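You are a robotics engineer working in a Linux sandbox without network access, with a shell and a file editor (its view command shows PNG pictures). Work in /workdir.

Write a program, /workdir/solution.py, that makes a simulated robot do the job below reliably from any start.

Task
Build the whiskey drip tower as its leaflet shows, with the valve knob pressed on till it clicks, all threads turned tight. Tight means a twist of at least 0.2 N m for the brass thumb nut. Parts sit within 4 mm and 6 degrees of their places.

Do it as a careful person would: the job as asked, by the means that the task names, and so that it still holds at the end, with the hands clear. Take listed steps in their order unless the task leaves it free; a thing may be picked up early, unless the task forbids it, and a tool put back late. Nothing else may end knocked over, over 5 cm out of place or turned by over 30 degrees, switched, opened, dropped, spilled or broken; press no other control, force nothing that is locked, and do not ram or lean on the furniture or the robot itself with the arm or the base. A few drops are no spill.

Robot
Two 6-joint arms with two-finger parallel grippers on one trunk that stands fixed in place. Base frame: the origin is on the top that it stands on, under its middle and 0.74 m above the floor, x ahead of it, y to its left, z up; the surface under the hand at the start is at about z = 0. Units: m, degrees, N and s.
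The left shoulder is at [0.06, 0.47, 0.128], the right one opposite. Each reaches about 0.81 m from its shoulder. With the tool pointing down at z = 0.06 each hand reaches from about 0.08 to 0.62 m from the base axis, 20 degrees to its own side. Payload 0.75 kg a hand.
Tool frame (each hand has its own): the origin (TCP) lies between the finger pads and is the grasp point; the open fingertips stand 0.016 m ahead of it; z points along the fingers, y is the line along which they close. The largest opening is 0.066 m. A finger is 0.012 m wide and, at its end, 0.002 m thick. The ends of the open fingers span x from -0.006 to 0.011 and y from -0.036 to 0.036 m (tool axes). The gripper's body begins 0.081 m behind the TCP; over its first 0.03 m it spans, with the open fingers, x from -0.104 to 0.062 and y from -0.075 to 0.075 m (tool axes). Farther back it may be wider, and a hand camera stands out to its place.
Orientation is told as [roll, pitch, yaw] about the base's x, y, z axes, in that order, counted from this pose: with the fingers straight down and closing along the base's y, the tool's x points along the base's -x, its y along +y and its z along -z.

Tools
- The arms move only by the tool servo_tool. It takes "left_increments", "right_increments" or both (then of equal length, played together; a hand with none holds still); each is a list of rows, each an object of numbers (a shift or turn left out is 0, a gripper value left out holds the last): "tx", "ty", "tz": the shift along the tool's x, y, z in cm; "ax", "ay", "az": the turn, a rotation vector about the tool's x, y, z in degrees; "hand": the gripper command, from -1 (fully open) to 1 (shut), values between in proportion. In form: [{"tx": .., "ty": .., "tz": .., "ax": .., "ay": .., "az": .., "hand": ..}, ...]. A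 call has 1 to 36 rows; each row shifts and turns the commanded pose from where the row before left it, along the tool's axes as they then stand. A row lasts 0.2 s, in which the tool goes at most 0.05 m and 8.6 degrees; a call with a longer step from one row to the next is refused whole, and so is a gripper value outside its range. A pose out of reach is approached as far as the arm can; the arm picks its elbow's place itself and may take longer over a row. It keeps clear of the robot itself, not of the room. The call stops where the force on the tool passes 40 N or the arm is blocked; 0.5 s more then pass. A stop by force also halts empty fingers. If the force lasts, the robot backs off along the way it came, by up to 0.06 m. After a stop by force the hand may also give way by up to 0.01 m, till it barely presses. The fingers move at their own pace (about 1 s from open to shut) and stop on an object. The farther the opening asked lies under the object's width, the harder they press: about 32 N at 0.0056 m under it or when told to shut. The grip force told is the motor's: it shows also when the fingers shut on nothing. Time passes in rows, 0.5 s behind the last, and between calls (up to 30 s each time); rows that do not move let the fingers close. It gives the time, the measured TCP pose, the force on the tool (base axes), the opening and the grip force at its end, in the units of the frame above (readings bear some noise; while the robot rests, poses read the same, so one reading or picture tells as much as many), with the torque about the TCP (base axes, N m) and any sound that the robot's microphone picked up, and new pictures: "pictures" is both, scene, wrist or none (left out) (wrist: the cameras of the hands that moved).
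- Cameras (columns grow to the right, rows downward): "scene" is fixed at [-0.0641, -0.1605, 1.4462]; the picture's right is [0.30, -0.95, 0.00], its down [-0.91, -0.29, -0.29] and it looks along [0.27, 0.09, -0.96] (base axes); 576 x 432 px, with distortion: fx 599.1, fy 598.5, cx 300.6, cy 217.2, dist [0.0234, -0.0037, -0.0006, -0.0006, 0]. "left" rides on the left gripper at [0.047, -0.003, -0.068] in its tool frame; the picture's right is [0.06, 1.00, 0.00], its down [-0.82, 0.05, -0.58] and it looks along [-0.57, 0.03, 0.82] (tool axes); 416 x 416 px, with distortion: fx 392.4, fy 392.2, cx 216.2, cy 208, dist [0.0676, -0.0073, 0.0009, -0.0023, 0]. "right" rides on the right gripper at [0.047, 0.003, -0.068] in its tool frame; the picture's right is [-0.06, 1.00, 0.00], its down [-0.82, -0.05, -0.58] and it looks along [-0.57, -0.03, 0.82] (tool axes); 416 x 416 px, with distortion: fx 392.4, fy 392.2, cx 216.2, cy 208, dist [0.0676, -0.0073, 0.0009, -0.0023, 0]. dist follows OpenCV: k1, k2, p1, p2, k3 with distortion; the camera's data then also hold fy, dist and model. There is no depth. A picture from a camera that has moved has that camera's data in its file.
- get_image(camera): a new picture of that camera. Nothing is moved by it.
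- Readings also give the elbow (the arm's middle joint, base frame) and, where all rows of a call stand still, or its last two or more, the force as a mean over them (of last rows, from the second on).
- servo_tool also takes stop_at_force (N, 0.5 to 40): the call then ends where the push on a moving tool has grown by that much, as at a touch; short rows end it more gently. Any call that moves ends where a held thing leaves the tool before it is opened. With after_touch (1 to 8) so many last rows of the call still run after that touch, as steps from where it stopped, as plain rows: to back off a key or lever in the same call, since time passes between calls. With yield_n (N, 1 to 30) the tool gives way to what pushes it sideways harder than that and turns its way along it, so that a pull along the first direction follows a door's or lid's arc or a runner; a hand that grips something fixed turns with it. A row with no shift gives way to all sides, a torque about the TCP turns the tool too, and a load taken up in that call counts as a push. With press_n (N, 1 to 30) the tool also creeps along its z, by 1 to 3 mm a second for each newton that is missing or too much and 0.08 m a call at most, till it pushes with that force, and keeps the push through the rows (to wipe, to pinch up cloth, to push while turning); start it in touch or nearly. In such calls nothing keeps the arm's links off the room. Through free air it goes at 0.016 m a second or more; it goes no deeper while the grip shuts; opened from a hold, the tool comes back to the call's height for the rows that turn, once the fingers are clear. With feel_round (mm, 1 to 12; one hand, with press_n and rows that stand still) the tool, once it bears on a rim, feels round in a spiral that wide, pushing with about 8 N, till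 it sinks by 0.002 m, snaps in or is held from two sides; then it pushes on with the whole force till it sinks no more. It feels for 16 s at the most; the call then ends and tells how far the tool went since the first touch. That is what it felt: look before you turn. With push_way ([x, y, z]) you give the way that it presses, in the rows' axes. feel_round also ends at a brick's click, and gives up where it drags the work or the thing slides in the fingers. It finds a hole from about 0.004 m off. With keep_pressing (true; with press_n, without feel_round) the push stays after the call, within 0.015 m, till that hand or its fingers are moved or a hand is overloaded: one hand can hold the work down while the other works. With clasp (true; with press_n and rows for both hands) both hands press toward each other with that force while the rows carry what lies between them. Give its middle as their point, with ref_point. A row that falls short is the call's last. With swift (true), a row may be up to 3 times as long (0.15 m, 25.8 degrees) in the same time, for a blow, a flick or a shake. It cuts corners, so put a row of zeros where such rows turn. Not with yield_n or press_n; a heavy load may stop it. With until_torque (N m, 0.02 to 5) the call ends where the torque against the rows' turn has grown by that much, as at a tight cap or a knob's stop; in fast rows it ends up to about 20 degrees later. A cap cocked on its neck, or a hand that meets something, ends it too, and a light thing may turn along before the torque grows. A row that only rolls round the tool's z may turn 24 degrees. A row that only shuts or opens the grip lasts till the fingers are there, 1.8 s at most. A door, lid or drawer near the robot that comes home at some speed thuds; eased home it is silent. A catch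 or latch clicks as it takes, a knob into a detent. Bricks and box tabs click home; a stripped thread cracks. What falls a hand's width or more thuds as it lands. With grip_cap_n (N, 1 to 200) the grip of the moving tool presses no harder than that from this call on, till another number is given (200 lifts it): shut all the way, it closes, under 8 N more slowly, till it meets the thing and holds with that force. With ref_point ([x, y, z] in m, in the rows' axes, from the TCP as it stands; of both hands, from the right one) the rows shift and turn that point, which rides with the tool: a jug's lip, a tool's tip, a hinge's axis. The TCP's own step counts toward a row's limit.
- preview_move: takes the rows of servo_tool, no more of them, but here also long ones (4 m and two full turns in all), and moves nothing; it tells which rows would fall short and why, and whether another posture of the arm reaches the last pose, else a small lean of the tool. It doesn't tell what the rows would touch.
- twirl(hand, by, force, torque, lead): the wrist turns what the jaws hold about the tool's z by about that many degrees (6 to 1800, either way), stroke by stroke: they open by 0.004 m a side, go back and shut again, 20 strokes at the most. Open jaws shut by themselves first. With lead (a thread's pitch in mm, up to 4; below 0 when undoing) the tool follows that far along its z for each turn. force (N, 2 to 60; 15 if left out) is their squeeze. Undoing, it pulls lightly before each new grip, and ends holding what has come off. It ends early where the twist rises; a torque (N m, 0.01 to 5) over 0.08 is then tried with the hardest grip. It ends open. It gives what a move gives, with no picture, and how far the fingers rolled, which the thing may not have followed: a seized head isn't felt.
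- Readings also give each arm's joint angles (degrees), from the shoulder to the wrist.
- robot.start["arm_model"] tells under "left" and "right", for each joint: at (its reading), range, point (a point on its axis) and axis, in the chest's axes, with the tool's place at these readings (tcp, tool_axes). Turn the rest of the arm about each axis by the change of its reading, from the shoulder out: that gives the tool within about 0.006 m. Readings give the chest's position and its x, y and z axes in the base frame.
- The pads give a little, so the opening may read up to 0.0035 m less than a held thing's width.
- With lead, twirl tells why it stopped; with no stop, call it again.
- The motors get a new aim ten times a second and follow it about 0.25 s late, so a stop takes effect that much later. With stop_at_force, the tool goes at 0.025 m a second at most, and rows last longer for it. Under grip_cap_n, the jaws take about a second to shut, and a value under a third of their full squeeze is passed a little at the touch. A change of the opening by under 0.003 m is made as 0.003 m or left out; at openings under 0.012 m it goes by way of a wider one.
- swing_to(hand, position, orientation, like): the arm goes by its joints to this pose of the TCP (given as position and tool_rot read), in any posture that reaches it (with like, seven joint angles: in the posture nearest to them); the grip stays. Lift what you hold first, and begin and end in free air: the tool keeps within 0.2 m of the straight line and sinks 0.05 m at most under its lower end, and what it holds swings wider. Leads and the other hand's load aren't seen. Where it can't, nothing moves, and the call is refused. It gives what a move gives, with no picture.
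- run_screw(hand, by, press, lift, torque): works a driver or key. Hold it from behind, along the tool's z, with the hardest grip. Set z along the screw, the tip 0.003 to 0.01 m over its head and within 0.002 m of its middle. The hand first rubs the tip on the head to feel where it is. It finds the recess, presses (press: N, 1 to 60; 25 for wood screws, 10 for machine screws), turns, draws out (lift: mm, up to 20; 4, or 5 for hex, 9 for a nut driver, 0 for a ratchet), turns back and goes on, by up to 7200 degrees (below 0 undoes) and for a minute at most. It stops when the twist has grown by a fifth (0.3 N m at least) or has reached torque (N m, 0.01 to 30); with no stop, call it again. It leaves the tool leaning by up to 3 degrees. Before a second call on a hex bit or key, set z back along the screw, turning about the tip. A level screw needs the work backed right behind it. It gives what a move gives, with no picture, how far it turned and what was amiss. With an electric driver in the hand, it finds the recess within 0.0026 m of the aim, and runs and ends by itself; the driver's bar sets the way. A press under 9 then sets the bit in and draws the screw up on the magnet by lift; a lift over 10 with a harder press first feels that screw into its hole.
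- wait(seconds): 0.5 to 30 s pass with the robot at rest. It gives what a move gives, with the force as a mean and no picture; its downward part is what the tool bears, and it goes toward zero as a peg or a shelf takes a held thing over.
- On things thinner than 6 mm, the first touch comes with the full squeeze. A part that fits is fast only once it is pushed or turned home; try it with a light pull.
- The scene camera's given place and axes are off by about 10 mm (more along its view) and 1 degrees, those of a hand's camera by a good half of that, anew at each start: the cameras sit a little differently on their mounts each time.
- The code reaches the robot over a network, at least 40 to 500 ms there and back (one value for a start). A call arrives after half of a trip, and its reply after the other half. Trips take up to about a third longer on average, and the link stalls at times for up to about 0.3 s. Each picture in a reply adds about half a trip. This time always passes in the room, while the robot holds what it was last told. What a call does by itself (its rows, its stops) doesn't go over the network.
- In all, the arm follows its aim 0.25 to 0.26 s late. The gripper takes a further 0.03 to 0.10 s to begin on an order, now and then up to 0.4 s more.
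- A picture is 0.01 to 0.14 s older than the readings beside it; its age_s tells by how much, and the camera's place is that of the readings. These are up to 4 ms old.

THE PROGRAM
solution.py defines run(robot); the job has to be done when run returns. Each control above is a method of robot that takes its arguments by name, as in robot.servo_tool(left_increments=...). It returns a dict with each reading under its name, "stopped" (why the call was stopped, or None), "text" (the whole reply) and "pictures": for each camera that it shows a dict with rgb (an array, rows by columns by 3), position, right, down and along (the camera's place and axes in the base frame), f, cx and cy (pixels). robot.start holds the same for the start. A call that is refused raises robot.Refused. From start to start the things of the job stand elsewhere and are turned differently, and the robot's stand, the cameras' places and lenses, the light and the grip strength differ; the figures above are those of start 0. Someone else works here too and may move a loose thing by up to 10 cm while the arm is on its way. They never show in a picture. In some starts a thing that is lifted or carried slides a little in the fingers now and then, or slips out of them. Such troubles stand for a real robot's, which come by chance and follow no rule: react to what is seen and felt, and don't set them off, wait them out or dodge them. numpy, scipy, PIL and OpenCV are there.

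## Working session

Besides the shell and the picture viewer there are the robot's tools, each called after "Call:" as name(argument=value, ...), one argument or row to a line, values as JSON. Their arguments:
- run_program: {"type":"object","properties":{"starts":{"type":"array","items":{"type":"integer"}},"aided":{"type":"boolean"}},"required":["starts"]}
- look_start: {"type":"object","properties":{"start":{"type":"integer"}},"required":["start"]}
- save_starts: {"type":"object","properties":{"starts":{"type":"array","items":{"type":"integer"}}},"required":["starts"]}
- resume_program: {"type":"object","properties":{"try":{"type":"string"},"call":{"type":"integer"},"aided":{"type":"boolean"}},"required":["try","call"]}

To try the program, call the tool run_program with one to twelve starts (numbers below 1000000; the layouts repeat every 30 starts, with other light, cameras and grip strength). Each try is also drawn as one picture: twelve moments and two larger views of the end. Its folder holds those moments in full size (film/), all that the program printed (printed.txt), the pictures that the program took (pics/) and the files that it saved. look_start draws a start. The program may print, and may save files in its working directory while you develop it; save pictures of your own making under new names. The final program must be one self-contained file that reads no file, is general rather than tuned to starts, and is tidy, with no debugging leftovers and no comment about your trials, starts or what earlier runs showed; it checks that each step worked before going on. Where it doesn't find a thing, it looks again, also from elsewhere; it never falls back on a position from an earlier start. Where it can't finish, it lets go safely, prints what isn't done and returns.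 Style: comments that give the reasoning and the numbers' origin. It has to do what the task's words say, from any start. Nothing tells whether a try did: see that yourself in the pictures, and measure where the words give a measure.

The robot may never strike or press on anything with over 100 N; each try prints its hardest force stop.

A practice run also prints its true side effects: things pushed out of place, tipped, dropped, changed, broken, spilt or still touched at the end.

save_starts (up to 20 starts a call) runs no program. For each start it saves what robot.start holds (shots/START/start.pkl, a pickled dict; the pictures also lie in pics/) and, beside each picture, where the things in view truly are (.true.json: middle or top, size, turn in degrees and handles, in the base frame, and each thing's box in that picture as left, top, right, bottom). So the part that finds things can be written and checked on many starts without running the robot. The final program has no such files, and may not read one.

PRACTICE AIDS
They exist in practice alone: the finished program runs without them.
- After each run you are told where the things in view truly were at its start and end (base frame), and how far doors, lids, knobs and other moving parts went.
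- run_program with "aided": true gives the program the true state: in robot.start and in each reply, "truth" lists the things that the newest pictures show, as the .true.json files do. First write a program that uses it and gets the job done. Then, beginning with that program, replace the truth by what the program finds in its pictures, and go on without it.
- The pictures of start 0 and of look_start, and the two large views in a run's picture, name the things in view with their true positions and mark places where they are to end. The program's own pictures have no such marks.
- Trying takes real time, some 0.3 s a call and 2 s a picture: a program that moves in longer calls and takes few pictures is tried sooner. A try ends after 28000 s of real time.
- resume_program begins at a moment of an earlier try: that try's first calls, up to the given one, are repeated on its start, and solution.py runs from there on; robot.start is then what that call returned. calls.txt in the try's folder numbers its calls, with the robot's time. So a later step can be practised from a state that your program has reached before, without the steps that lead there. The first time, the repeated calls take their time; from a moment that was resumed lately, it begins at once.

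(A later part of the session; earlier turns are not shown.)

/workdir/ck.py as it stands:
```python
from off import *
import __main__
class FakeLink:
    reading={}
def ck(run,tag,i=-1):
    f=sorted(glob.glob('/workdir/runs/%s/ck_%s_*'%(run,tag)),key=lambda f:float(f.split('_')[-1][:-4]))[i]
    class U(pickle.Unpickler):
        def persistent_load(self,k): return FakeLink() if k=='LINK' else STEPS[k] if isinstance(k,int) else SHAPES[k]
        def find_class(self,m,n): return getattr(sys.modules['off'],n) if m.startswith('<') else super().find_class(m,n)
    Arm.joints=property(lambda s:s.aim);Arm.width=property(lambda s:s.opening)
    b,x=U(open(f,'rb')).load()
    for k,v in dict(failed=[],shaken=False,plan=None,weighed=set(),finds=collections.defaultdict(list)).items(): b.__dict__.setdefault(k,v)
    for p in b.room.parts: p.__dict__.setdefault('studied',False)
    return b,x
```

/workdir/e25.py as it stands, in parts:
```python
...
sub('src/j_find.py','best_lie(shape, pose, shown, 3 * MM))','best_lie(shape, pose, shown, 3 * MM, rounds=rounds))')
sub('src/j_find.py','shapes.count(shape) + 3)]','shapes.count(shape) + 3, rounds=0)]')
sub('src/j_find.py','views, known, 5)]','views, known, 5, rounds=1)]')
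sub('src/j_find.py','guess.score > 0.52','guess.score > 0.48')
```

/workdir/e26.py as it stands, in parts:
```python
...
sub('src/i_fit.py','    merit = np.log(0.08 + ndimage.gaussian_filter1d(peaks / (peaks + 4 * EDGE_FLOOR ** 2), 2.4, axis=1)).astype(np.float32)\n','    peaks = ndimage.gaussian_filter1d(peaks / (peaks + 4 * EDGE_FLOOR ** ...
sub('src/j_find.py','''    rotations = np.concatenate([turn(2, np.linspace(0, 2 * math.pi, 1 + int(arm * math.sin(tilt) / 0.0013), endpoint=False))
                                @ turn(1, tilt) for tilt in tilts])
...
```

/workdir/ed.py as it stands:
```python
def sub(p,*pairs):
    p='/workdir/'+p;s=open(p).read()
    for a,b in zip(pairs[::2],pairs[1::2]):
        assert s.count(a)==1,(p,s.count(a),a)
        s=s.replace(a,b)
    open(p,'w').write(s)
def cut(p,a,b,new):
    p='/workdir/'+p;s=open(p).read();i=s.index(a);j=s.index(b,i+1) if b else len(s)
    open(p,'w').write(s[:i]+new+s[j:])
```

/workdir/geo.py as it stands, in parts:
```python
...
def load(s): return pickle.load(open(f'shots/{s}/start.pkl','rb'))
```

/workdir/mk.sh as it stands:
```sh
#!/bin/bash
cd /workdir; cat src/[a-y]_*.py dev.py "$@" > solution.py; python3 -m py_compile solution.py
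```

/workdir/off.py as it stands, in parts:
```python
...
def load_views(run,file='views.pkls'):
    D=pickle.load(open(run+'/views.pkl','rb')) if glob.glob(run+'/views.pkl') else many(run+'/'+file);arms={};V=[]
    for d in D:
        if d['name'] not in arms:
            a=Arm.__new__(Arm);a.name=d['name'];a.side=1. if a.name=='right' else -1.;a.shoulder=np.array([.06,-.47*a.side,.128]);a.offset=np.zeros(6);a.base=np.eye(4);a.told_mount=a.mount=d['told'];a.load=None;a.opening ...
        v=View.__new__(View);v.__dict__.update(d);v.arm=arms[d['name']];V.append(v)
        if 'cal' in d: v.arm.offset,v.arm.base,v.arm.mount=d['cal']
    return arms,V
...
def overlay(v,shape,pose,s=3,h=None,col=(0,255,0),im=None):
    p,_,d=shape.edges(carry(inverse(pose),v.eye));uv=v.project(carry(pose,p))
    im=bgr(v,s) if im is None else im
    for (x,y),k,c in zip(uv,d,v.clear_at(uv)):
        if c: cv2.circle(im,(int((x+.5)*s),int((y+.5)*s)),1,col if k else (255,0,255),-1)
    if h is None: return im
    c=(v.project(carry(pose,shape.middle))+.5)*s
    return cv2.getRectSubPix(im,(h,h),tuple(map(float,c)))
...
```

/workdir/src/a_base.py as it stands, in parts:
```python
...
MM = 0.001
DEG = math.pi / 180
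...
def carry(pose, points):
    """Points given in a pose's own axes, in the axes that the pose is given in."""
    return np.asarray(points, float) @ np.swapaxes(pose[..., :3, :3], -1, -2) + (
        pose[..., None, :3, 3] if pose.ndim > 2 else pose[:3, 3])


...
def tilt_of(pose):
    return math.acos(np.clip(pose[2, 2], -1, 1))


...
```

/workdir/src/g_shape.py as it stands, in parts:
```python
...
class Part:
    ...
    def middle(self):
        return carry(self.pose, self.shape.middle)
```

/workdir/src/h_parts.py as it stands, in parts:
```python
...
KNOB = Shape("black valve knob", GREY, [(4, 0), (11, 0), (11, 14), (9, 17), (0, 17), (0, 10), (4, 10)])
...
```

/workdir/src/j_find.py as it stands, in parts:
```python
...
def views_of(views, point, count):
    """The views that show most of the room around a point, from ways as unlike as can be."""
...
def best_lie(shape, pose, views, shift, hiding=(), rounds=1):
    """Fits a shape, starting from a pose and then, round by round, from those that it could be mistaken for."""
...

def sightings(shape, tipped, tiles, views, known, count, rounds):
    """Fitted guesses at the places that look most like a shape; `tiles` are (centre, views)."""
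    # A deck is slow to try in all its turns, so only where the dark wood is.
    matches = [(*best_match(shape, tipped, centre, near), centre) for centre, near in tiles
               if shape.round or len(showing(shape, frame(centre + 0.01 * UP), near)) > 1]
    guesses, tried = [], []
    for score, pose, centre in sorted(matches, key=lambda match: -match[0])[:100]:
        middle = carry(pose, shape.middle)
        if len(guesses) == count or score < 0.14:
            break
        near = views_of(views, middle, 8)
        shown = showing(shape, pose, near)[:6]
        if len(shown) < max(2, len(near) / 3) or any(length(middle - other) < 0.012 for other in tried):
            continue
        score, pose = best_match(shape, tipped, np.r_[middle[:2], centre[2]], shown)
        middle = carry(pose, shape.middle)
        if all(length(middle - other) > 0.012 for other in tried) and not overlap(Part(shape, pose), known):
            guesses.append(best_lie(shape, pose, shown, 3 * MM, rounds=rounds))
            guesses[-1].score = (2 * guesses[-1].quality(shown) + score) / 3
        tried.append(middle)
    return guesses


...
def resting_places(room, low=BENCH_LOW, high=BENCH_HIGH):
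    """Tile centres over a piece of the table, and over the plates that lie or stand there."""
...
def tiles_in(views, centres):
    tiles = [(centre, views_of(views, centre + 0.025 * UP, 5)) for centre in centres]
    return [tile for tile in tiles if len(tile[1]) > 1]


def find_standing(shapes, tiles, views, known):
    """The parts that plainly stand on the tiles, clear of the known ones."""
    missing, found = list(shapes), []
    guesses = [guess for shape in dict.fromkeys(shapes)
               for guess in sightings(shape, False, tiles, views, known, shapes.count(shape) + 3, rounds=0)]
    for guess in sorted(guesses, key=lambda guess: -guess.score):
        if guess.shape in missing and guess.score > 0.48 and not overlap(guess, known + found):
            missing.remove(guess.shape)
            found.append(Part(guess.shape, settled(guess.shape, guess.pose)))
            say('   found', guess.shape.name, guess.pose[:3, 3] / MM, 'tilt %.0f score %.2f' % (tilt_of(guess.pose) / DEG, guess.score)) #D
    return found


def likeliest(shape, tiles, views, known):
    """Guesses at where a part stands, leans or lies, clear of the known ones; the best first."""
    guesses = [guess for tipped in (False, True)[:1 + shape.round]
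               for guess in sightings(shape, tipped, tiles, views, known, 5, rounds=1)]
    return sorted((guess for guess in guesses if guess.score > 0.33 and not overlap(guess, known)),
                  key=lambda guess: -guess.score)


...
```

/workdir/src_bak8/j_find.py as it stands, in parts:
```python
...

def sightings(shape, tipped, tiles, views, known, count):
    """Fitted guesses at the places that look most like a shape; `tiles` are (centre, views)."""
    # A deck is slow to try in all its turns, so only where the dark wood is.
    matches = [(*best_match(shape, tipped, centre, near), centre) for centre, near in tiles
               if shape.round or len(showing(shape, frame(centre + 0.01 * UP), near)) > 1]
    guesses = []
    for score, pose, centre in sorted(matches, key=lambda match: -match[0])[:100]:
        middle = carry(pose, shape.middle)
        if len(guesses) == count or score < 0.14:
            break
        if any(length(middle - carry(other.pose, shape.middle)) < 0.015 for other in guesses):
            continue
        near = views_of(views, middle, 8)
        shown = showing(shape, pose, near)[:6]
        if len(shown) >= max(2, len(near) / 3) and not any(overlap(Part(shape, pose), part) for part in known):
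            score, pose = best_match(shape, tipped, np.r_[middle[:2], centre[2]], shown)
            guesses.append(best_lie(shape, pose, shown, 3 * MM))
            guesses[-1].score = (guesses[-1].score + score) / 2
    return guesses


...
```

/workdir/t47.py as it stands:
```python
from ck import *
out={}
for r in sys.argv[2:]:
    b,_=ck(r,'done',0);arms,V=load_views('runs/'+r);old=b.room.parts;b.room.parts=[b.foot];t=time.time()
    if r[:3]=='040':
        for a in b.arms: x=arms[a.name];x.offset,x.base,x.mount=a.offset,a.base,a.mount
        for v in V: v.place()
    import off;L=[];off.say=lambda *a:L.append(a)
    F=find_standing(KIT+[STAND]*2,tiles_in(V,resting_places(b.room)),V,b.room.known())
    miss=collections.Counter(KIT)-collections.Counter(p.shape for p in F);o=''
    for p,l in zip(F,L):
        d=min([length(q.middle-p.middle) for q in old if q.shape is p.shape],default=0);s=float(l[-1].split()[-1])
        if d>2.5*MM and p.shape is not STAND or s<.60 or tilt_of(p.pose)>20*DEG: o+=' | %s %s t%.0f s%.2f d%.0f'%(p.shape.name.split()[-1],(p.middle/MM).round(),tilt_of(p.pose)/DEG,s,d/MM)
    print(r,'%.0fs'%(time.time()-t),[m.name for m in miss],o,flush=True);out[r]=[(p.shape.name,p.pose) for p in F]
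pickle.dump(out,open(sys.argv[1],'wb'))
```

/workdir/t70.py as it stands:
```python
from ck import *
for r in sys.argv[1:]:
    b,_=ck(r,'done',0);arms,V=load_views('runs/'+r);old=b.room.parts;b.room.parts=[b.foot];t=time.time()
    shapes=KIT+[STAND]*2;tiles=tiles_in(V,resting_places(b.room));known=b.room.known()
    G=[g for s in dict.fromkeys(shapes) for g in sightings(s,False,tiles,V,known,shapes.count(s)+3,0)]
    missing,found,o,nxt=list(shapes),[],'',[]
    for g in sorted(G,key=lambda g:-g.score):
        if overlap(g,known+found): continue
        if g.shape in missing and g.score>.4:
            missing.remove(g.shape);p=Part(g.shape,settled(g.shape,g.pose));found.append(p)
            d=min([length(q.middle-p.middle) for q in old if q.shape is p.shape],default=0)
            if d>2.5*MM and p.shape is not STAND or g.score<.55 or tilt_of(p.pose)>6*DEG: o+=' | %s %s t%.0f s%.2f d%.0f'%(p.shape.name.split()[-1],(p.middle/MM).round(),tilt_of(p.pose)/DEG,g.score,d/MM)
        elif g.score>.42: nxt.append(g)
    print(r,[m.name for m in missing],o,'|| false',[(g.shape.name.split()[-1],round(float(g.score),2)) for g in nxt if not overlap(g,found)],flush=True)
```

View /workdir/v/a.png

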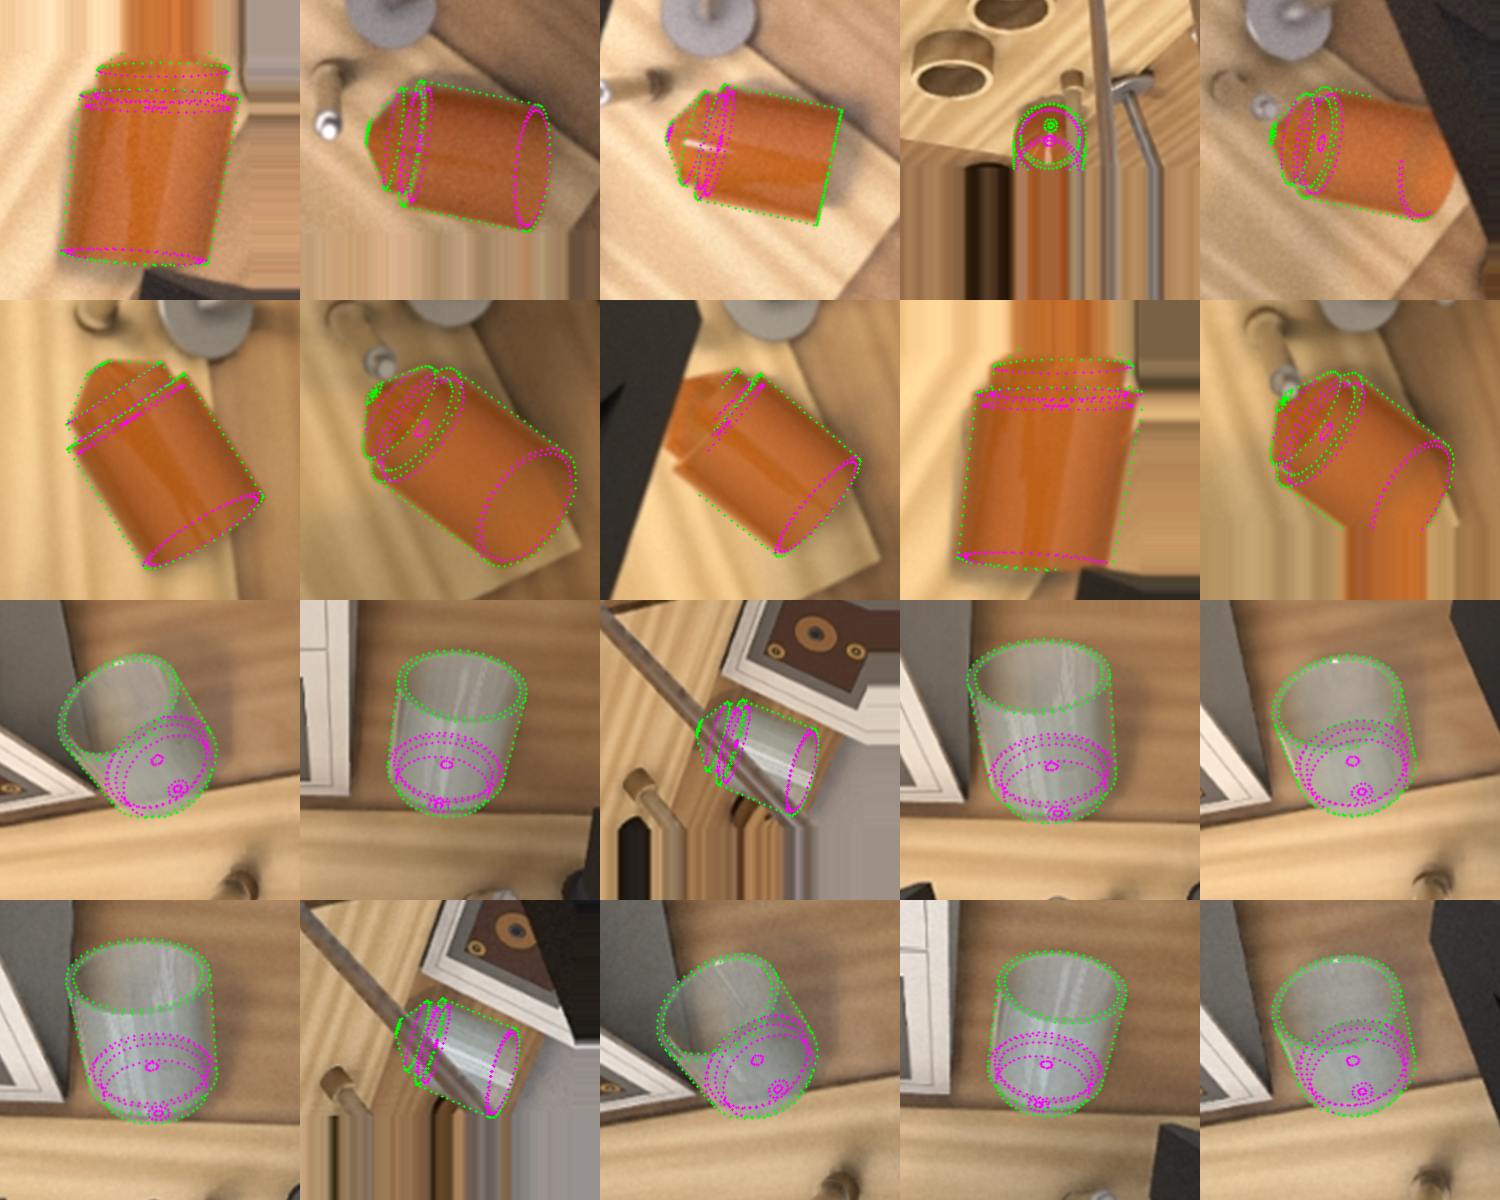

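```bash
cd /workdir && python3 - <<'EOF'
import json,glob
for s in range(40):
    seen={}
    for f in glob.glob('shots/%d/pics/*.true.json'%s):
        d=json.load(open(f));d=d['things'] if isinstance(d,dict) else d
        for t in d:
            if t.get('tilt',0)>20: seen[(t['name'],tuple(round(x*1000) for x in t['centre']))]=t['tilt']
    if seen: print(s,seen)
EOF
grep -h "found black valve" runs/046_start115/log.txt runs/047_start145/log.txt; grep -A8 "STEP 19" runs/046_start115/log.txt | grep -v "^      " | head; grep -A12 "STEP 19" runs/047_start145/log.txt | grep -v "^      "| head; grep "found drip" runs/047_start126/log.txt runs/041_start96/log.txt | head -3
```

```text
6 {('amber whiskey tank', (502, -335, 37)): 90}
20 {('clear spice jar', (566, -249, 32)): 42}
36 {('amber whiskey tank', (502, -335, 37)): 90}
   found black valve knob [ 487.93 -103.52    2.41] tilt 2 score 0.57
   found black valve knob [ 487.7  -110.54   11.06] tilt 91 score 0.63
STEP 19 black valve knob t=3080
  plan knob right lean -38 w 22.0 cost 2.3 fall 0 from [ 487.9  -103.17    2.4 ] 
   refit [  6.15 -10.92   6.53] z 8.9 tilt 87.3 score 0.67 0.70
  MOVED
  TROUBLE no grasp suits the black valve knob
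== keep trouble 3093.0 cpu 152 real 4867 ['322', '307']
STEP 19 black valve knob t=3093
   tower [-0.03 -0.22  0.  ] yaw 0.06 1406
  TROUBLE no grasp suits the black valve knob
== keep trouble 3127.2 cpu 170 real 4904 ['322', '307']
STEP 19 black valve knob t=3633
  plan knob right lean 50 w 22.0 cost 0.3 fall 0 from [ 278.17 -161.83   20.04] 
   refit [-0.01 -0.21  0.2 ] z 20.2 tilt 92.7 score 0.68 0.69
   refit [-0.03  0.14 -0.57] z 19.7 tilt 92.9 score 0.71 0.63
   gripped 20.8 32.8 [ 0.3   0.54 -0.34]
   in hand [0.22 0.48 0.  ] [-0.22 -0.04 -0.25] score 0.46 0.46 0
runs/047_start126/log.txt:   found drip spreader [ 288.31 -309.9    13.38] tilt 178 score 0.73
runs/047_start126/log.txt:   found drip spreader [556.77 125.99  30.42] tilt 87 score 0.56
runs/047_start126/log.txt:   found drip spreader [514.49 242.19  29.47] tilt 81 score 0.61
```

```bash
cd /workdir && cat > t72.py <<'EOF'
from ck import *
import json
for f in glob.glob('shots/25/pics/*scene.true.json'):
    d=json.load(open(f));d=d['things'] if isinstance(d,dict) else d
    print([t for t in d if 'knob' in t['name']])
ims=[]
for r in ('046_start115','047_start145'):
    S=KNOB;b,_=ck(r,'done',0);arms,V=load_views('runs/'+r);old=[p for p in b.room.parts if p.shape is S][0]
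    b.room.parts=[b.foot]
    tiles=tiles_in(V,resting_places(b.room,old.middle[:2]-.05,old.middle[:2]+.05))
    for rounds in (0,1):
        g=sightings(S,False,tiles,V,[b.foot],1,rounds)[0];print(r,rounds,carry(g.pose,S.middle)/MM,round(tilt_of(g.pose)/DEG),round(g.score,2))
        near=views_of(V,old.middle,8)
        ims.append(np.hstack([overlay(v,S,g.pose,5,250) for v in (near*3)[:6]]))
cv2.imwrite('v/a.png',np.vstack(ims))
EOF
OMP_NUM_THREADS=1 python3 t72.py
```

```text
[]
046_start115 0 [ 487.82 -103.14   10.95] 3 0.67
046_start115 1 [ 487.61 -102.36   10.45] 91 0.71
047_start145 0 [ 487.26 -102.81   11.8 ] 9 0.63
047_start145 1 [ 487.21 -102.06   10.96] 91 0.67
```

View /workdir/v/a.png

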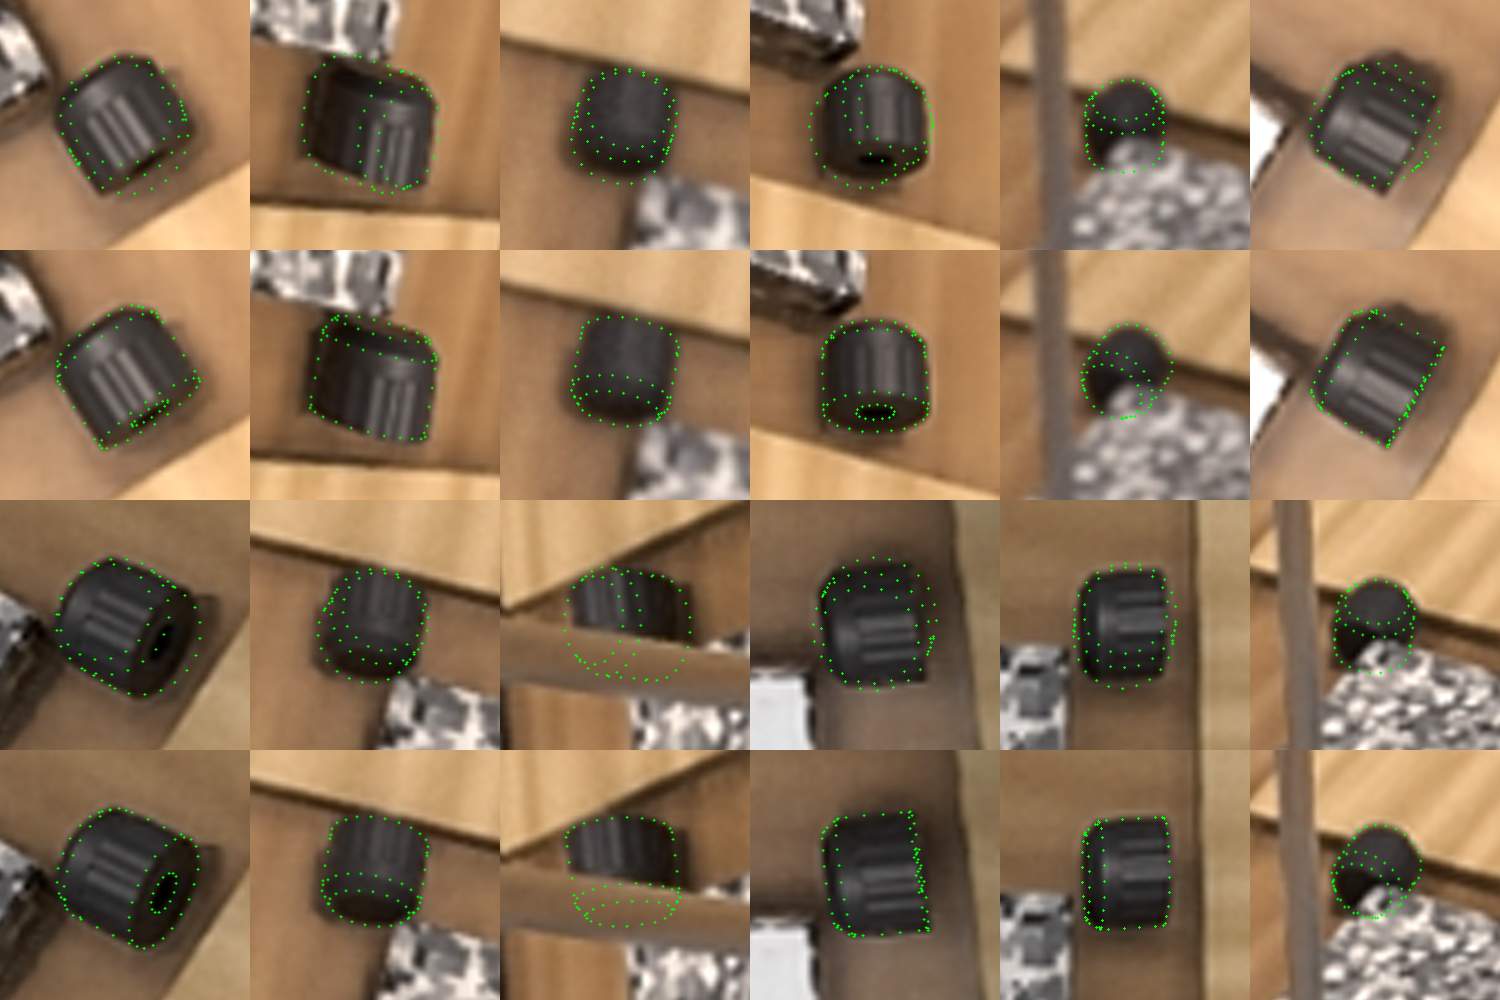

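```bash
cd /workdir && pkill -f t70.py; cat > e27.py <<'EOF'
from ed import *
sub('src/j_find.py','def sightings(shape, tipped, tiles, views, known, count, rounds):','def sightings(shape, tipped, tiles, views, known, count):',
'best_lie(shape, pose, shown, 3 * MM, rounds=rounds))','best_lie(shape, pose, shown, 3 * MM))','shapes.count(shape) + 3, rounds=0)]','shapes.count(shape) + 3)]',
'views, known, 5, rounds=1)]','views, known, 5)]','guess.score > 0.48','guess.score > 0.5')
EOF
PYTHONPATH=. python3 e27.py; sed -i 's/s<.60 or/s<.52 or/' t47.py; ./mk.sh job_drop.py; (OMP_NUM_THREADS=1 nice python3 t47.py f5.pkl $(ls runs | grep -E '^(046_start1[2-4]|047_|049_start1)') > o1.txt 2>&1 &)
```

```text
(no output)
```

Call:
run_program(
  starts=[0,6,7,9,13,17,20,21,22,26],
  aided=true,
)

```text
start 0: the program ran to its end; ended at 496 s after 224 calls; force stops 0; side effects: none; picture: runs/050_start0/film.png
truly, at the start (base frame, m): tower foot middle [0.407, 0.013, 0.125], turned -86.0 degrees; catch flask middle [0.223, -0.374, 0.039], turned 129.0 degrees; short copper spacer middle [0.275, 0.175, 0.052], turned -90.0 degrees; long black spacer middle [0.325, 0.2, 0.062], turned -90.0 degrees; short copper spacer middle [0.275, 0.225, 0.052], turned -90.0 degrees; long black spacer middle [0.325, 0.25, 0.062], turned -90.0 degrees; short copper spacer middle [0.275, 0.275, 0.052], turned -90.0 degrees; long black spacer middle [0.325, 0.3, 0.062], turned -90.0 degrees; walnut tower deck middle [0.458, 0.366, 0.024], turned -90.0 degrees; walnut tower deck middle [0.458, 0.214, 0.024], turned -90.0 degrees; clear spice jar middle [0.164, -0.242, 0.035], turned 119.0 degrees; stem filter middle [0.201, -0.002, 0.039], turned -81.0 degrees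; spice basket middle [0.302, -0.145, 0.036], turned 157.0 degrees; drip spreader middle [0.638, -0.372, 0.008], turned -95.0 degrees; amber whiskey tank middle [0.179, -0.106, 0.041], turned -107.0 degrees; valve rod middle [0.49, -0.27, 0.057], turned -90.0 degrees
truly, at the end (base frame, m): tower foot middle [0.407, 0.013, 0.125], turned -86.0 degrees; catch flask middle [0.223, -0.374, 0.039], turned 129.0 degrees; short copper spacer middle [0.275, 0.175, 0.052], turned -90.0 degrees; long black spacer middle [0.325, 0.2, 0.062], turned -90.0 degrees; short copper spacer middle [0.275, 0.225, 0.052], turned -90.0 degrees; long black spacer middle [0.325, 0.25, 0.062], turned -90.0 degrees; short copper spacer middle [0.275, 0.275, 0.052], turned -90.0 degrees; long black spacer middle [0.325, 0.3, 0.062], turned -90.0 degrees; walnut tower deck middle [0.458, 0.366, 0.024], turned -90.0 degrees; walnut tower deck middle [0.458, 0.214, 0.024], turned -90.0 degrees; clear spice jar middle [0.164, -0.242, 0.035], turned 119.0 degrees; stem filter middle [0.201, -0.002, 0.039], turned -81.0 degrees; spice basket middle [0.276, -0.162, 0.036], turned 158.0 degrees; drip spreader middle [0.638, -0.372, 0.008], turned -95.0 degrees; amber whiskey tank middle [0.179, -0.106, 0.041], turned -107.0 degrees; valve rod middle [0.506, -0.384, 0.014], turned -150.0 degrees

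start 6: the program ran to its end; ended at 2828 s after 1123 calls; force stops 0; side effects: none; picture: runs/050_start6/film.png
truly, at the start (base frame, m): tower foot middle [0.411, 0.016, 0.125], turned -77.0 degrees; catch flask middle [0.2, 0.033, 0.034], turned 88.0 degrees; short copper spacer middle [0.269, 0.194, 0.052], turned -90.0 degrees; long black spacer middle [0.319, 0.219, 0.062], turned -90.0 degrees; short copper spacer middle [0.269, 0.244, 0.052], turned -90.0 degrees; long black spacer middle [0.319, 0.269, 0.062], turned -90.0 degrees; short copper spacer middle [0.269, 0.294, 0.052], turned -90.0 degrees; long black spacer middle [0.319, 0.319, 0.062], turned -90.0 degrees; walnut tower deck middle [0.451, 0.386, 0.024], turned -90.0 degrees; walnut tower deck middle [0.451, 0.234, 0.024], turned -90.0 degrees; clear spice jar middle [0.297, -0.439, 0.035], turned -88.0 degrees; stem filter middle [0.553, -0.272, 0.045], turned -108.0 degrees; spice basket middle [0.259, -0.065, 0.028], turned 50.0 degrees; drip spreader middle [0.286, -0.309, 0.016], turned -42.0 degrees; amber whiskey tank middle [0.502, -0.335, 0.037], turned -155.0 degrees; valve rod middle [0.49, -0.27, 0.057], turned -90.0 degrees
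truly, at the end (base frame, m): tower foot middle [0.411, 0.016, 0.125], turned -77.0 degrees; catch flask middle [0.158, 0.249, 0.034], turned 87.0 degrees; short copper spacer middle [0.157, -0.01, 0.044], turned 150.0 degrees; long black spacer middle [0.155, 0.129, 0.054], turned -24.0 degrees; short copper spacer middle [0.269, 0.244, 0.052], turned -90.0 degrees; short copper spacer middle [0.269, 0.294, 0.052], turned -90.0 degrees; walnut tower deck middle [0.451, 0.386, 0.024], turned -90.0 degrees; walnut tower deck middle [0.452, 0.234, 0.024], turned -90.0 degrees; clear spice jar middle [0.138, -0.153, 0.029], turned 90.0 degrees; stem filter middle [0.437, -0.39, 0.047], turned 177.0 degrees; spice basket middle [0.259, -0.065, 0.028], turned 50.0 degrees; drip spreader middle [0.278, -0.329, 0.016], turned -38.0 degrees; amber whiskey tank middle [0.328, -0.553, 0.029], turned 54.0 degrees; valve rod middle [0.49, -0.27, 0.057], turned -90.0 degrees; tank lid middle [0.256, -0.19, 0.018], turned -142.0 degrees; brass thumb nut middle [0.19, 0.475, 0.008], turned 48.0 degrees

start 7: the program ran to its end; ended at 401 s after 151 calls; force stops 0; side effects: none; picture: runs/050_start7/film.png
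truly, at the start (base frame, m): tower foot middle [0.369, 0.011, 0.125], turned -87.0 degrees; catch flask middle [0.259, -0.189, 0.042], turned 158.0 degrees; short copper spacer middle [0.218, 0.176, 0.052], turned -94.0 degrees; long black spacer middle [0.27, 0.198, 0.062], turned -94.0 degrees; short copper spacer middle [0.221, 0.226, 0.052], turned -94.0 degrees; long black spacer middle [0.273, 0.248, 0.062], turned -94.0 degrees; short copper spacer middle [0.225, 0.276, 0.052], turned -94.0 degrees; long black spacer middle [0.277, 0.298, 0.062], turned -94.0 degrees; walnut tower deck middle [0.413, 0.354, 0.024], turned -94.0 degrees; walnut tower deck middle [0.403, 0.203, 0.024], turned -94.0 degrees; clear spice jar middle [0.518, -0.324, 0.043], turned -97.0 degrees; stem filter middle [0.349, -0.131, 0.047], turned 177.0 degrees; spice basket middle [0.533, -0.407, 0.036], turned -26.0 degrees; drip spreader middle [0.109, -0.337, 0.008], turned -162.0 degrees; amber whiskey tank middle [0.226, -0.011, 0.041], turned -83.0 degrees; valve rod middle [0.49, -0.27, 0.057], turned -90.0 degrees
truly, at the end (base frame, m): tower foot middle [0.369, 0.011, 0.125], turned -87.0 degrees; catch flask middle [0.259, -0.189, 0.042], turned 158.0 degrees; short copper spacer middle [0.218, 0.176, 0.052], turned -94.0 degrees; long black spacer middle [0.27, 0.198, 0.062], turned -94.0 degrees; short copper spacer middle [0.221, 0.226, 0.052], turned -94.0 degrees; long black spacer middle [0.273, 0.248, 0.062], turned -94.0 degrees; short copper spacer middle [0.225, 0.276, 0.052], turned -94.0 degrees; long black spacer middle [0.277, 0.298, 0.062], turned -94.0 degrees; walnut tower deck middle [0.413, 0.354, 0.024], turned -94.0 degrees; walnut tower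 deck middle [0.403, 0.203, 0.024], turned -94.0 degrees; clear spice jar middle [0.433, -0.32, 0.04], turned -94.0 degrees; stem filter middle [0.349, -0.131, 0.047], turned 177.0 degrees; spice basket middle [0.533, -0.407, 0.036], turned -26.0 degrees; drip spreader middle [0.109, -0.337, 0.008], turned -162.0 degrees; amber whiskey tank middle [0.226, -0.011, 0.041], turned -83.0 degrees; valve rod middle [0.49, -0.27, 0.057], turned -90.0 degrees

start 9: the program ran to its end; ended at 742 s after 301 calls; force stops 0; side effects: to shelf1 is still touched; picture: runs/050_start9/film.png
truly, at the start (base frame, m): tower foot middle [0.225, 0.007, 0.125], turned 2.0 degrees; catch flask middle [0.242, -0.35, 0.042], turned -155.0 degrees; short copper spacer middle [0.275, 0.175, 0.052], turned -90.0 degrees; long black spacer middle [0.325, 0.2, 0.062], turned -90.0 degrees; short copper spacer middle [0.275, 0.225, 0.052], turned -90.0 degrees; long black spacer middle [0.325, 0.25, 0.062], turned -90.0 degrees; short copper spacer middle [0.275, 0.275, 0.052], turned -90.0 degrees; long black spacer middle [0.325, 0.3, 0.062], turned -90.0 degrees; walnut tower deck middle [0.458, 0.366, 0.024], turned -90.0 degrees; walnut tower deck middle [0.458, 0.214, 0.024], turned -90.0 degrees; clear spice jar middle [0.449, -0.05, 0.035], turned 14.0 degrees; stem filter middle [0.44, -0.215, 0.047], turned -132.0 degrees; spice basket middle [0.612, -0.325, 0.028], turned -1.0 degrees; amber whiskey tank middle [0.276, -0.205, 0.049], turned -3.0 degrees; valve rod middle [0.49, -0.27, 0.057], turned -90.0 degrees; tank lid middle [0.453, -0.431, 0.015], turned 54.0 degrees
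truly, at the end (base frame, m): tower foot middle [0.225, 0.007, 0.125], turned 2.0 degrees; catch flask middle [0.242, -0.35, 0.042], turned -155.0 degrees; short copper spacer middle [0.275, 0.175, 0.052], turned -90.0 degrees; long black spacer middle [0.319, 0.392, 0.062], turned -97.0 degrees; short copper spacer middle [0.275, 0.225, 0.052], turned -92.0 degrees; long black spacer middle [0.179, 0.271, 0.054], turned -121.0 degrees; short copper spacer middle [0.275, 0.275, 0.052], turned -90.0 degrees; long black spacer middle [0.318, 0.269, 0.016], turned 140.0 degrees; walnut tower deck middle [0.225, 0.007, 0.273], turned 3.0 degrees; walnut tower deck middle [0.458, 0.214, 0.024], turned -90.0 degrees; clear spice jar middle [0.449, -0.05, 0.035], turned 14.0 degrees; stem filter middle [0.44, -0.215, 0.047], turned -132.0 degrees; spice basket middle [0.612, -0.325, 0.028], turned -1.0 degrees; amber whiskey tank middle [0.276, -0.205, 0.049], turned -3.0 degrees; valve rod middle [0.49, -0.27, 0.057], turned -90.0 degrees; tank lid middle [0.453, -0.431, 0.015], turned 54.0 degrees

start 13: the program ran to its end; ended at 1438 s after 615 calls; force stops 0; side effects: to shelf1 is still touched; picture: runs/050_start13/film.png
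truly, at the start (base frame, m): tower foot middle [0.238, 0.003, 0.125], turned 79.0 degrees; catch flask middle [0.413, -0.337, 0.042], turned -120.0 degrees; short copper spacer middle [0.275, 0.175, 0.052], turned -90.0 degrees; long black spacer middle [0.325, 0.2, 0.062], turned -90.0 degrees; short copper spacer middle [0.275, 0.225, 0.052], turned -90.0 degrees; long black spacer middle [0.325, 0.25, 0.062], turned -90.0 degrees; short copper spacer middle [0.275, 0.275, 0.052], turned -90.0 degrees; long black spacer middle [0.325, 0.3, 0.062], turned -90.0 degrees; walnut tower deck middle [0.457, 0.366, 0.024], turned -90.0 degrees; walnut tower deck middle [0.457, 0.214, 0.024], turned -90.0 degrees; clear spice jar middle [0.423, 0.027, 0.035], turned -8.0 degrees; spice basket middle [0.249, -0.438, 0.033], turned -156.0 degrees; amber whiskey tank middle [0.599, -0.437, 0.041], turned -10.0 degrees; valve rod middle [0.49, -0.27, 0.057], turned -90.0 degrees; tank lid middle [0.55, -0.306, 0.015], turned -117.0 degrees; brass thumb nut middle [0.156, 0.276, 0.008], turned -25.0 degrees
truly, at the end (base frame, m):

start 17: the program ran to its end; ended at 2354 s after 1071 calls; force stops 0; side effects: none; picture: runs/050_start17/film.png
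truly, at the start (base frame, m): tower foot middle [0.434, -0.049, 0.125], turned -92.0 degrees; catch flask middle [0.658, -0.323, 0.034], turned 29.0 degrees; short copper spacer middle [0.262, 0.107, 0.052], turned -89.0 degrees; long black spacer middle [0.312, 0.133, 0.062], turned -89.0 degrees; short copper spacer middle [0.261, 0.157, 0.052], turned -89.0 degrees; long black spacer middle [0.31, 0.183, 0.062], turned -89.0 degrees; short copper spacer middle [0.26, 0.207, 0.052], turned -89.0 degrees; long black spacer middle [0.309, 0.233, 0.062], turned -89.0 degrees; walnut tower deck middle [0.441, 0.302, 0.024], turned -89.0 degrees; walnut tower deck middle [0.444, 0.15, 0.024], turned -89.0 degrees; clear spice jar middle [0.485, -0.261, 0.043], turned -157.0 degrees; stem filter middle [0.497, -0.366, 0.047], turned -174.0 degrees; spice basket middle [0.243, -0.072, 0.028], turned -34.0 degrees; drip spreader middle [0.261, -0.396, 0.016], turned 86.0 degrees; amber whiskey tank middle [0.144, -0.272, 0.041], turned 79.0 degrees; valve rod middle [0.49, -0.32, 0.057], turned -90.0 degrees
truly, at the end (base frame, m): tower foot middle [0.434, -0.049, 0.125], turned -92.0 degrees; catch flask middle [0.658, -0.323, 0.034], turned 29.0 degrees; short copper spacer middle [0.135, -0.029, 0.044], turned 115.0 degrees; long black spacer middle [0.312, 0.133, 0.062], turned -89.0 degrees; short copper spacer middle [0.261, 0.157, 0.052], turned -89.0 degrees; long black spacer middle [0.31, 0.183, 0.062], turned -89.0 degrees; short copper spacer middle [0.26, 0.207, 0.052], turned -89.0 degrees; long black spacer middle [0.309, 0.233, 0.062], turned -89.0 degrees; walnut tower deck middle [0.128, -0.248, 0.004], turned 88.0 degrees; walnut tower deck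 middle [0.444, 0.15, 0.024], turned -89.0 degrees; clear spice jar middle [0.391, -0.32, 0.045], turned -101.0 degrees; stem filter middle [0.373, -0.448, 0.047], turned 67.0 degrees; spice basket middle [0.243, -0.072, 0.028], turned -34.0 degrees; drip spreader middle [0.261, -0.396, 0.016], turned 86.0 degrees; amber whiskey tank middle [0.389, -0.22, 0.051], turned 43.0 degrees; valve rod middle [0.49, -0.32, 0.057], turned -90.0 degrees

start 20: the program ran to its end; ended at 744 s after 319 calls; force stops 0; side effects: none; picture: runs/050_start20/film.png
truly, at the start (base frame, m): tower foot middle [0.401, 0.005, 0.125], turned -85.0 degrees; catch flask middle [0.373, -0.4, 0.042], turned 76.0 degrees; short copper spacer middle [0.275, 0.175, 0.052], turned -90.0 degrees; long black spacer middle [0.325, 0.2, 0.062], turned -90.0 degrees; short copper spacer middle [0.275, 0.225, 0.052], turned -90.0 degrees; long black spacer middle [0.325, 0.25, 0.062], turned -90.0 degrees; short copper spacer middle [0.275, 0.275, 0.052], turned -90.0 degrees; long black spacer middle [0.325, 0.3, 0.062], turned -90.0 degrees; walnut tower deck middle [0.458, 0.366, 0.024], turned -90.0 degrees; walnut tower deck middle [0.458, 0.214, 0.024], turned -90.0 degrees; clear spice jar middle [0.566, -0.249, 0.032], turned 15.0 degrees; stem filter middle [0.196, -0.055, 0.039], turned 5.0 degrees; spice basket middle [0.325, -0.181, 0.036], turned 1.0 degrees; drip spreader middle [0.29, -0.486, 0.008], turned -20.0 degrees; amber whiskey tank middle [0.13, -0.27, 0.041], turned 160.0 degrees; valve rod middle [0.49, -0.27, 0.057], turned -90.0 degrees
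truly, at the end (base frame, m): tower foot middle [0.401, 0.005, 0.125], turned -85.0 degrees; catch flask middle [0.373, -0.4, 0.042], turned 76.0 degrees; short copper spacer middle [0.275, 0.175, 0.052], turned -90.0 degrees; long black spacer middle [0.325, 0.2, 0.062], turned -90.0 degrees; short copper spacer middle [0.275, 0.225, 0.052], turned -90.0 degrees; long black spacer middle [0.325, 0.25, 0.062], turned -90.0 degrees; short copper spacer middle [0.275, 0.275, 0.052], turned -90.0 degrees; long black spacer middle [0.325, 0.3, 0.062], turned -90.0 degrees; walnut tower deck middle [0.458, 0.366, 0.024], turned -90.0 degrees; walnut tower deck middle [0.458, 0.214, 0.024], turned -90.0 degrees; clear spice jar middle [0.566, -0.249, 0.032], turned 15.0 degrees; stem filter middle [0.196, -0.055, 0.039], turned 5.0 degrees; spice basket middle [0.325, -0.181, 0.036], turned 1.0 degrees; drip spreader middle [0.29, -0.486, 0.008], turned -20.0 degrees; amber whiskey tank middle [0.13, -0.27, 0.041], turned 160.0 degrees; valve rod middle [0.099, -0.134, 0.006], turned 90.0 degrees

start 21: the program ran to its end; ended at 2094 s after 1005 calls; force stops 0; side effects: none; picture: runs/050_start21/film.png
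truly, at the start (base frame, m): tower foot middle [0.265, -0.002, 0.125], turned -10.0 degrees; catch flask middle [0.181, -0.274, 0.034], turned 163.0 degrees; short copper spacer middle [0.275, 0.175, 0.052], turned -90.0 degrees; long black spacer middle [0.325, 0.2, 0.062], turned -90.0 degrees; short copper spacer middle [0.275, 0.225, 0.052], turned -90.0 degrees; long black spacer middle [0.325, 0.25, 0.062], turned -90.0 degrees; short copper spacer middle [0.275, 0.275, 0.052], turned -90.0 degrees; long black spacer middle [0.325, 0.3, 0.062], turned -90.0 degrees; walnut tower deck middle [0.458, 0.366, 0.024], turned -90.0 degrees; walnut tower deck middle [0.458, 0.214, 0.024], turned -90.0 degrees; clear spice jar middle [0.138, -0.147, 0.035], turned 13.0 degrees; stem filter middle [0.608, -0.292, 0.039], turned -47.0 degrees; spice basket middle [0.389, -0.494, 0.028], turned -86.0 degrees; drip spreader middle [0.263, -0.187, 0.016], turned 165.0 degrees; amber whiskey tank middle [0.415, 0.076, 0.041], turned 179.0 degrees; valve rod middle [0.49, -0.27, 0.057], turned -90.0 degrees
truly, at the end (base frame, m): tower foot middle [0.265, -0.002, 0.125], turned -10.0 degrees; catch flask middle [0.181, -0.274, 0.034], turned 163.0 degrees; short copper spacer middle [0.118, 0.009, 0.044], turned -64.0 degrees; long black spacer middle [0.197, 0.248, 0.054], turned -113.0 degrees; short copper spacer middle [0.257, 0.369, 0.052], turned -98.0 degrees; long black spacer middle [0.458, 0.068, 0.008], turned 30.0 degrees; short copper spacer middle [0.097, 0.249, 0.044], turned 144.0 degrees; long black spacer middle [0.096, 0.089, 0.054], turned 138.0 degrees; walnut tower deck middle [0.458, 0.366, 0.024], turned -90.0 degrees; walnut tower deck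 middle [0.458, 0.214, 0.024], turned -90.0 degrees; clear spice jar middle [0.138, -0.147, 0.035], turned 13.0 degrees; stem filter middle [0.608, -0.292, 0.039], turned -47.0 degrees; spice basket middle [0.389, -0.494, 0.028], turned -86.0 degrees; drip spreader middle [0.454, -0.392, 0.016], turned 108.0 degrees; amber whiskey tank middle [0.439, -0.051, 0.028], turned 153.0 degrees; valve rod middle [0.49, -0.27, 0.057], turned -90.0 degrees

start 22: the program ran to its end; ended at 2371 s after 1099 calls; force stops 0; side effects: none; picture: runs/050_start22/film.png
truly, at the start (base frame, m): tower foot middle [0.244, -0.003, 0.125], turned 1.0 degrees; catch flask middle [0.207, -0.159, 0.042], turned 147.0 degrees; short copper spacer middle [0.225, 0.175, 0.052], turned -90.0 degrees; long black spacer middle [0.275, 0.2, 0.062], turned -90.0 degrees; short copper spacer middle [0.225, 0.225, 0.052], turned -90.0 degrees; long black spacer middle [0.275, 0.25, 0.062], turned -90.0 degrees; short copper spacer middle [0.225, 0.275, 0.052], turned -90.0 degrees; long black spacer middle [0.275, 0.3, 0.062], turned -90.0 degrees; walnut tower deck middle [0.408, 0.366, 0.024], turned -90.0 degrees; walnut tower deck middle [0.408, 0.214, 0.024], turned -90.0 degrees; clear spice jar middle [0.309, -0.411, 0.043], turned -101.0 degrees; stem filter middle [0.504, -0.281, 0.044], turned 81.0 degrees; spice basket middle [0.387, -0.147, 0.036], turned -72.0 degrees; drip spreader middle [0.173, -0.382, 0.013], turned -96.0 degrees; amber whiskey tank middle [0.594, -0.328, 0.041], turned 111.0 degrees; valve rod middle [0.44, -0.27, 0.057], turned -90.0 degrees
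truly, at the end (base frame, m): tower foot middle [0.244, -0.003, 0.125], turned 1.0 degrees; catch flask middle [0.207, -0.159, 0.042], turned 147.0 degrees; short copper spacer middle [0.402, -0.029, 0.044], turned -172.0 degrees; long black spacer middle [0.523, 0.389, 0.054], turned -69.0 degrees; short copper spacer middle [0.248, 0.259, 0.016], turned -55.0 degrees; long black spacer middle [0.402, 0.069, 0.054], turned 33.0 degrees; short copper spacer middle [0.225, 0.275, 0.052], turned -90.0 degrees; long black spacer middle [0.275, 0.3, 0.062], turned -90.0 degrees; walnut tower deck middle [0.102, 0.18, 0.004], turned 2.0 degrees; walnut tower deck middle [0.408, 0.214, 0.024], turned -90.0 degrees; clear spice jar middle [0.309, -0.411, 0.043], turned -101.0 degrees; stem filter middle [0.262, 0.411, 0.047], turned 123.0 degrees; spice basket middle [0.101, -0.138, 0.025], turned 90.0 degrees; drip spreader middle [0.173, -0.382, 0.013], turned -96.0 degrees; amber whiskey tank middle [0.522, -0.447, 0.041], turned 8.0 degrees; valve rod middle [0.44, -0.27, 0.057], turned -90.0 degrees

start 26: the program ran to its end; ended at 1746 s after 738 calls; force stops 0; side effects: none; picture: runs/050_start26/film.png
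truly, at the start (base frame, m): tower foot middle [0.355, 0.018, 0.125], turned -102.0 degrees; catch flask middle [0.217, -0.243, 0.038], turned -141.0 degrees; short copper spacer middle [0.275, 0.175, 0.052], turned -90.0 degrees; long black spacer middle [0.325, 0.2, 0.062], turned -90.0 degrees; short copper spacer middle [0.275, 0.225, 0.052], turned -90.0 degrees; long black spacer middle [0.325, 0.25, 0.062], turned -90.0 degrees; short copper spacer middle [0.275, 0.275, 0.052], turned -90.0 degrees; long black spacer middle [0.325, 0.3, 0.062], turned -90.0 degrees; walnut tower deck middle [0.458, 0.366, 0.024], turned -90.0 degrees; walnut tower deck middle [0.458, 0.214, 0.024], turned -90.0 degrees; clear spice jar middle [0.173, 0.037, 0.035], turned -10.0 degrees; stem filter middle [0.347, -0.237, 0.047], turned 74.0 degrees; spice basket middle [0.499, -0.038, 0.028], turned -19.0 degrees; drip spreader middle [0.19, -0.391, 0.008], turned 177.0 degrees; amber whiskey tank middle [0.16, -0.054, 0.041], turned 155.0 degrees; valve rod middle [0.49, -0.27, 0.057], turned -90.0 degrees
truly, at the end (base frame, m): tower foot middle [0.355, 0.018, 0.125], turned -102.0 degrees; catch flask middle [0.199, -0.228, 0.034], turned -137.0 degrees; short copper spacer middle [0.275, 0.175, 0.052], turned -90.0 degrees; long black spacer middle [0.325, 0.2, 0.062], turned -90.0 degrees; short copper spacer middle [0.275, 0.225, 0.052], turned -90.0 degrees; long black spacer middle [0.386, 0.267, 0.016], turned 177.0 degrees; short copper spacer middle [0.276, 0.275, 0.052], turned -91.0 degrees; long black spacer middle [0.278, 0.373, 0.062], turned -71.0 degrees; walnut tower deck middle [0.459, 0.366, 0.024], turned -88.0 degrees; walnut tower deck middle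 [0.458, 0.214, 0.024], turned -90.0 degrees; clear spice jar middle [0.173, 0.058, 0.032], turned -11.0 degrees; stem filter middle [0.347, -0.237, 0.047], turned 74.0 degrees; spice basket middle [0.098, 0.107, 0.028], turned 2.0 degrees; drip spreader middle [0.1, -0.27, 0.008], turned -92.0 degrees; amber whiskey tank middle [0.097, 0.232, 0.029], turned 90.0 degrees; valve rod middle [0.49, -0.27, 0.057], turned -90.0 degrees
```

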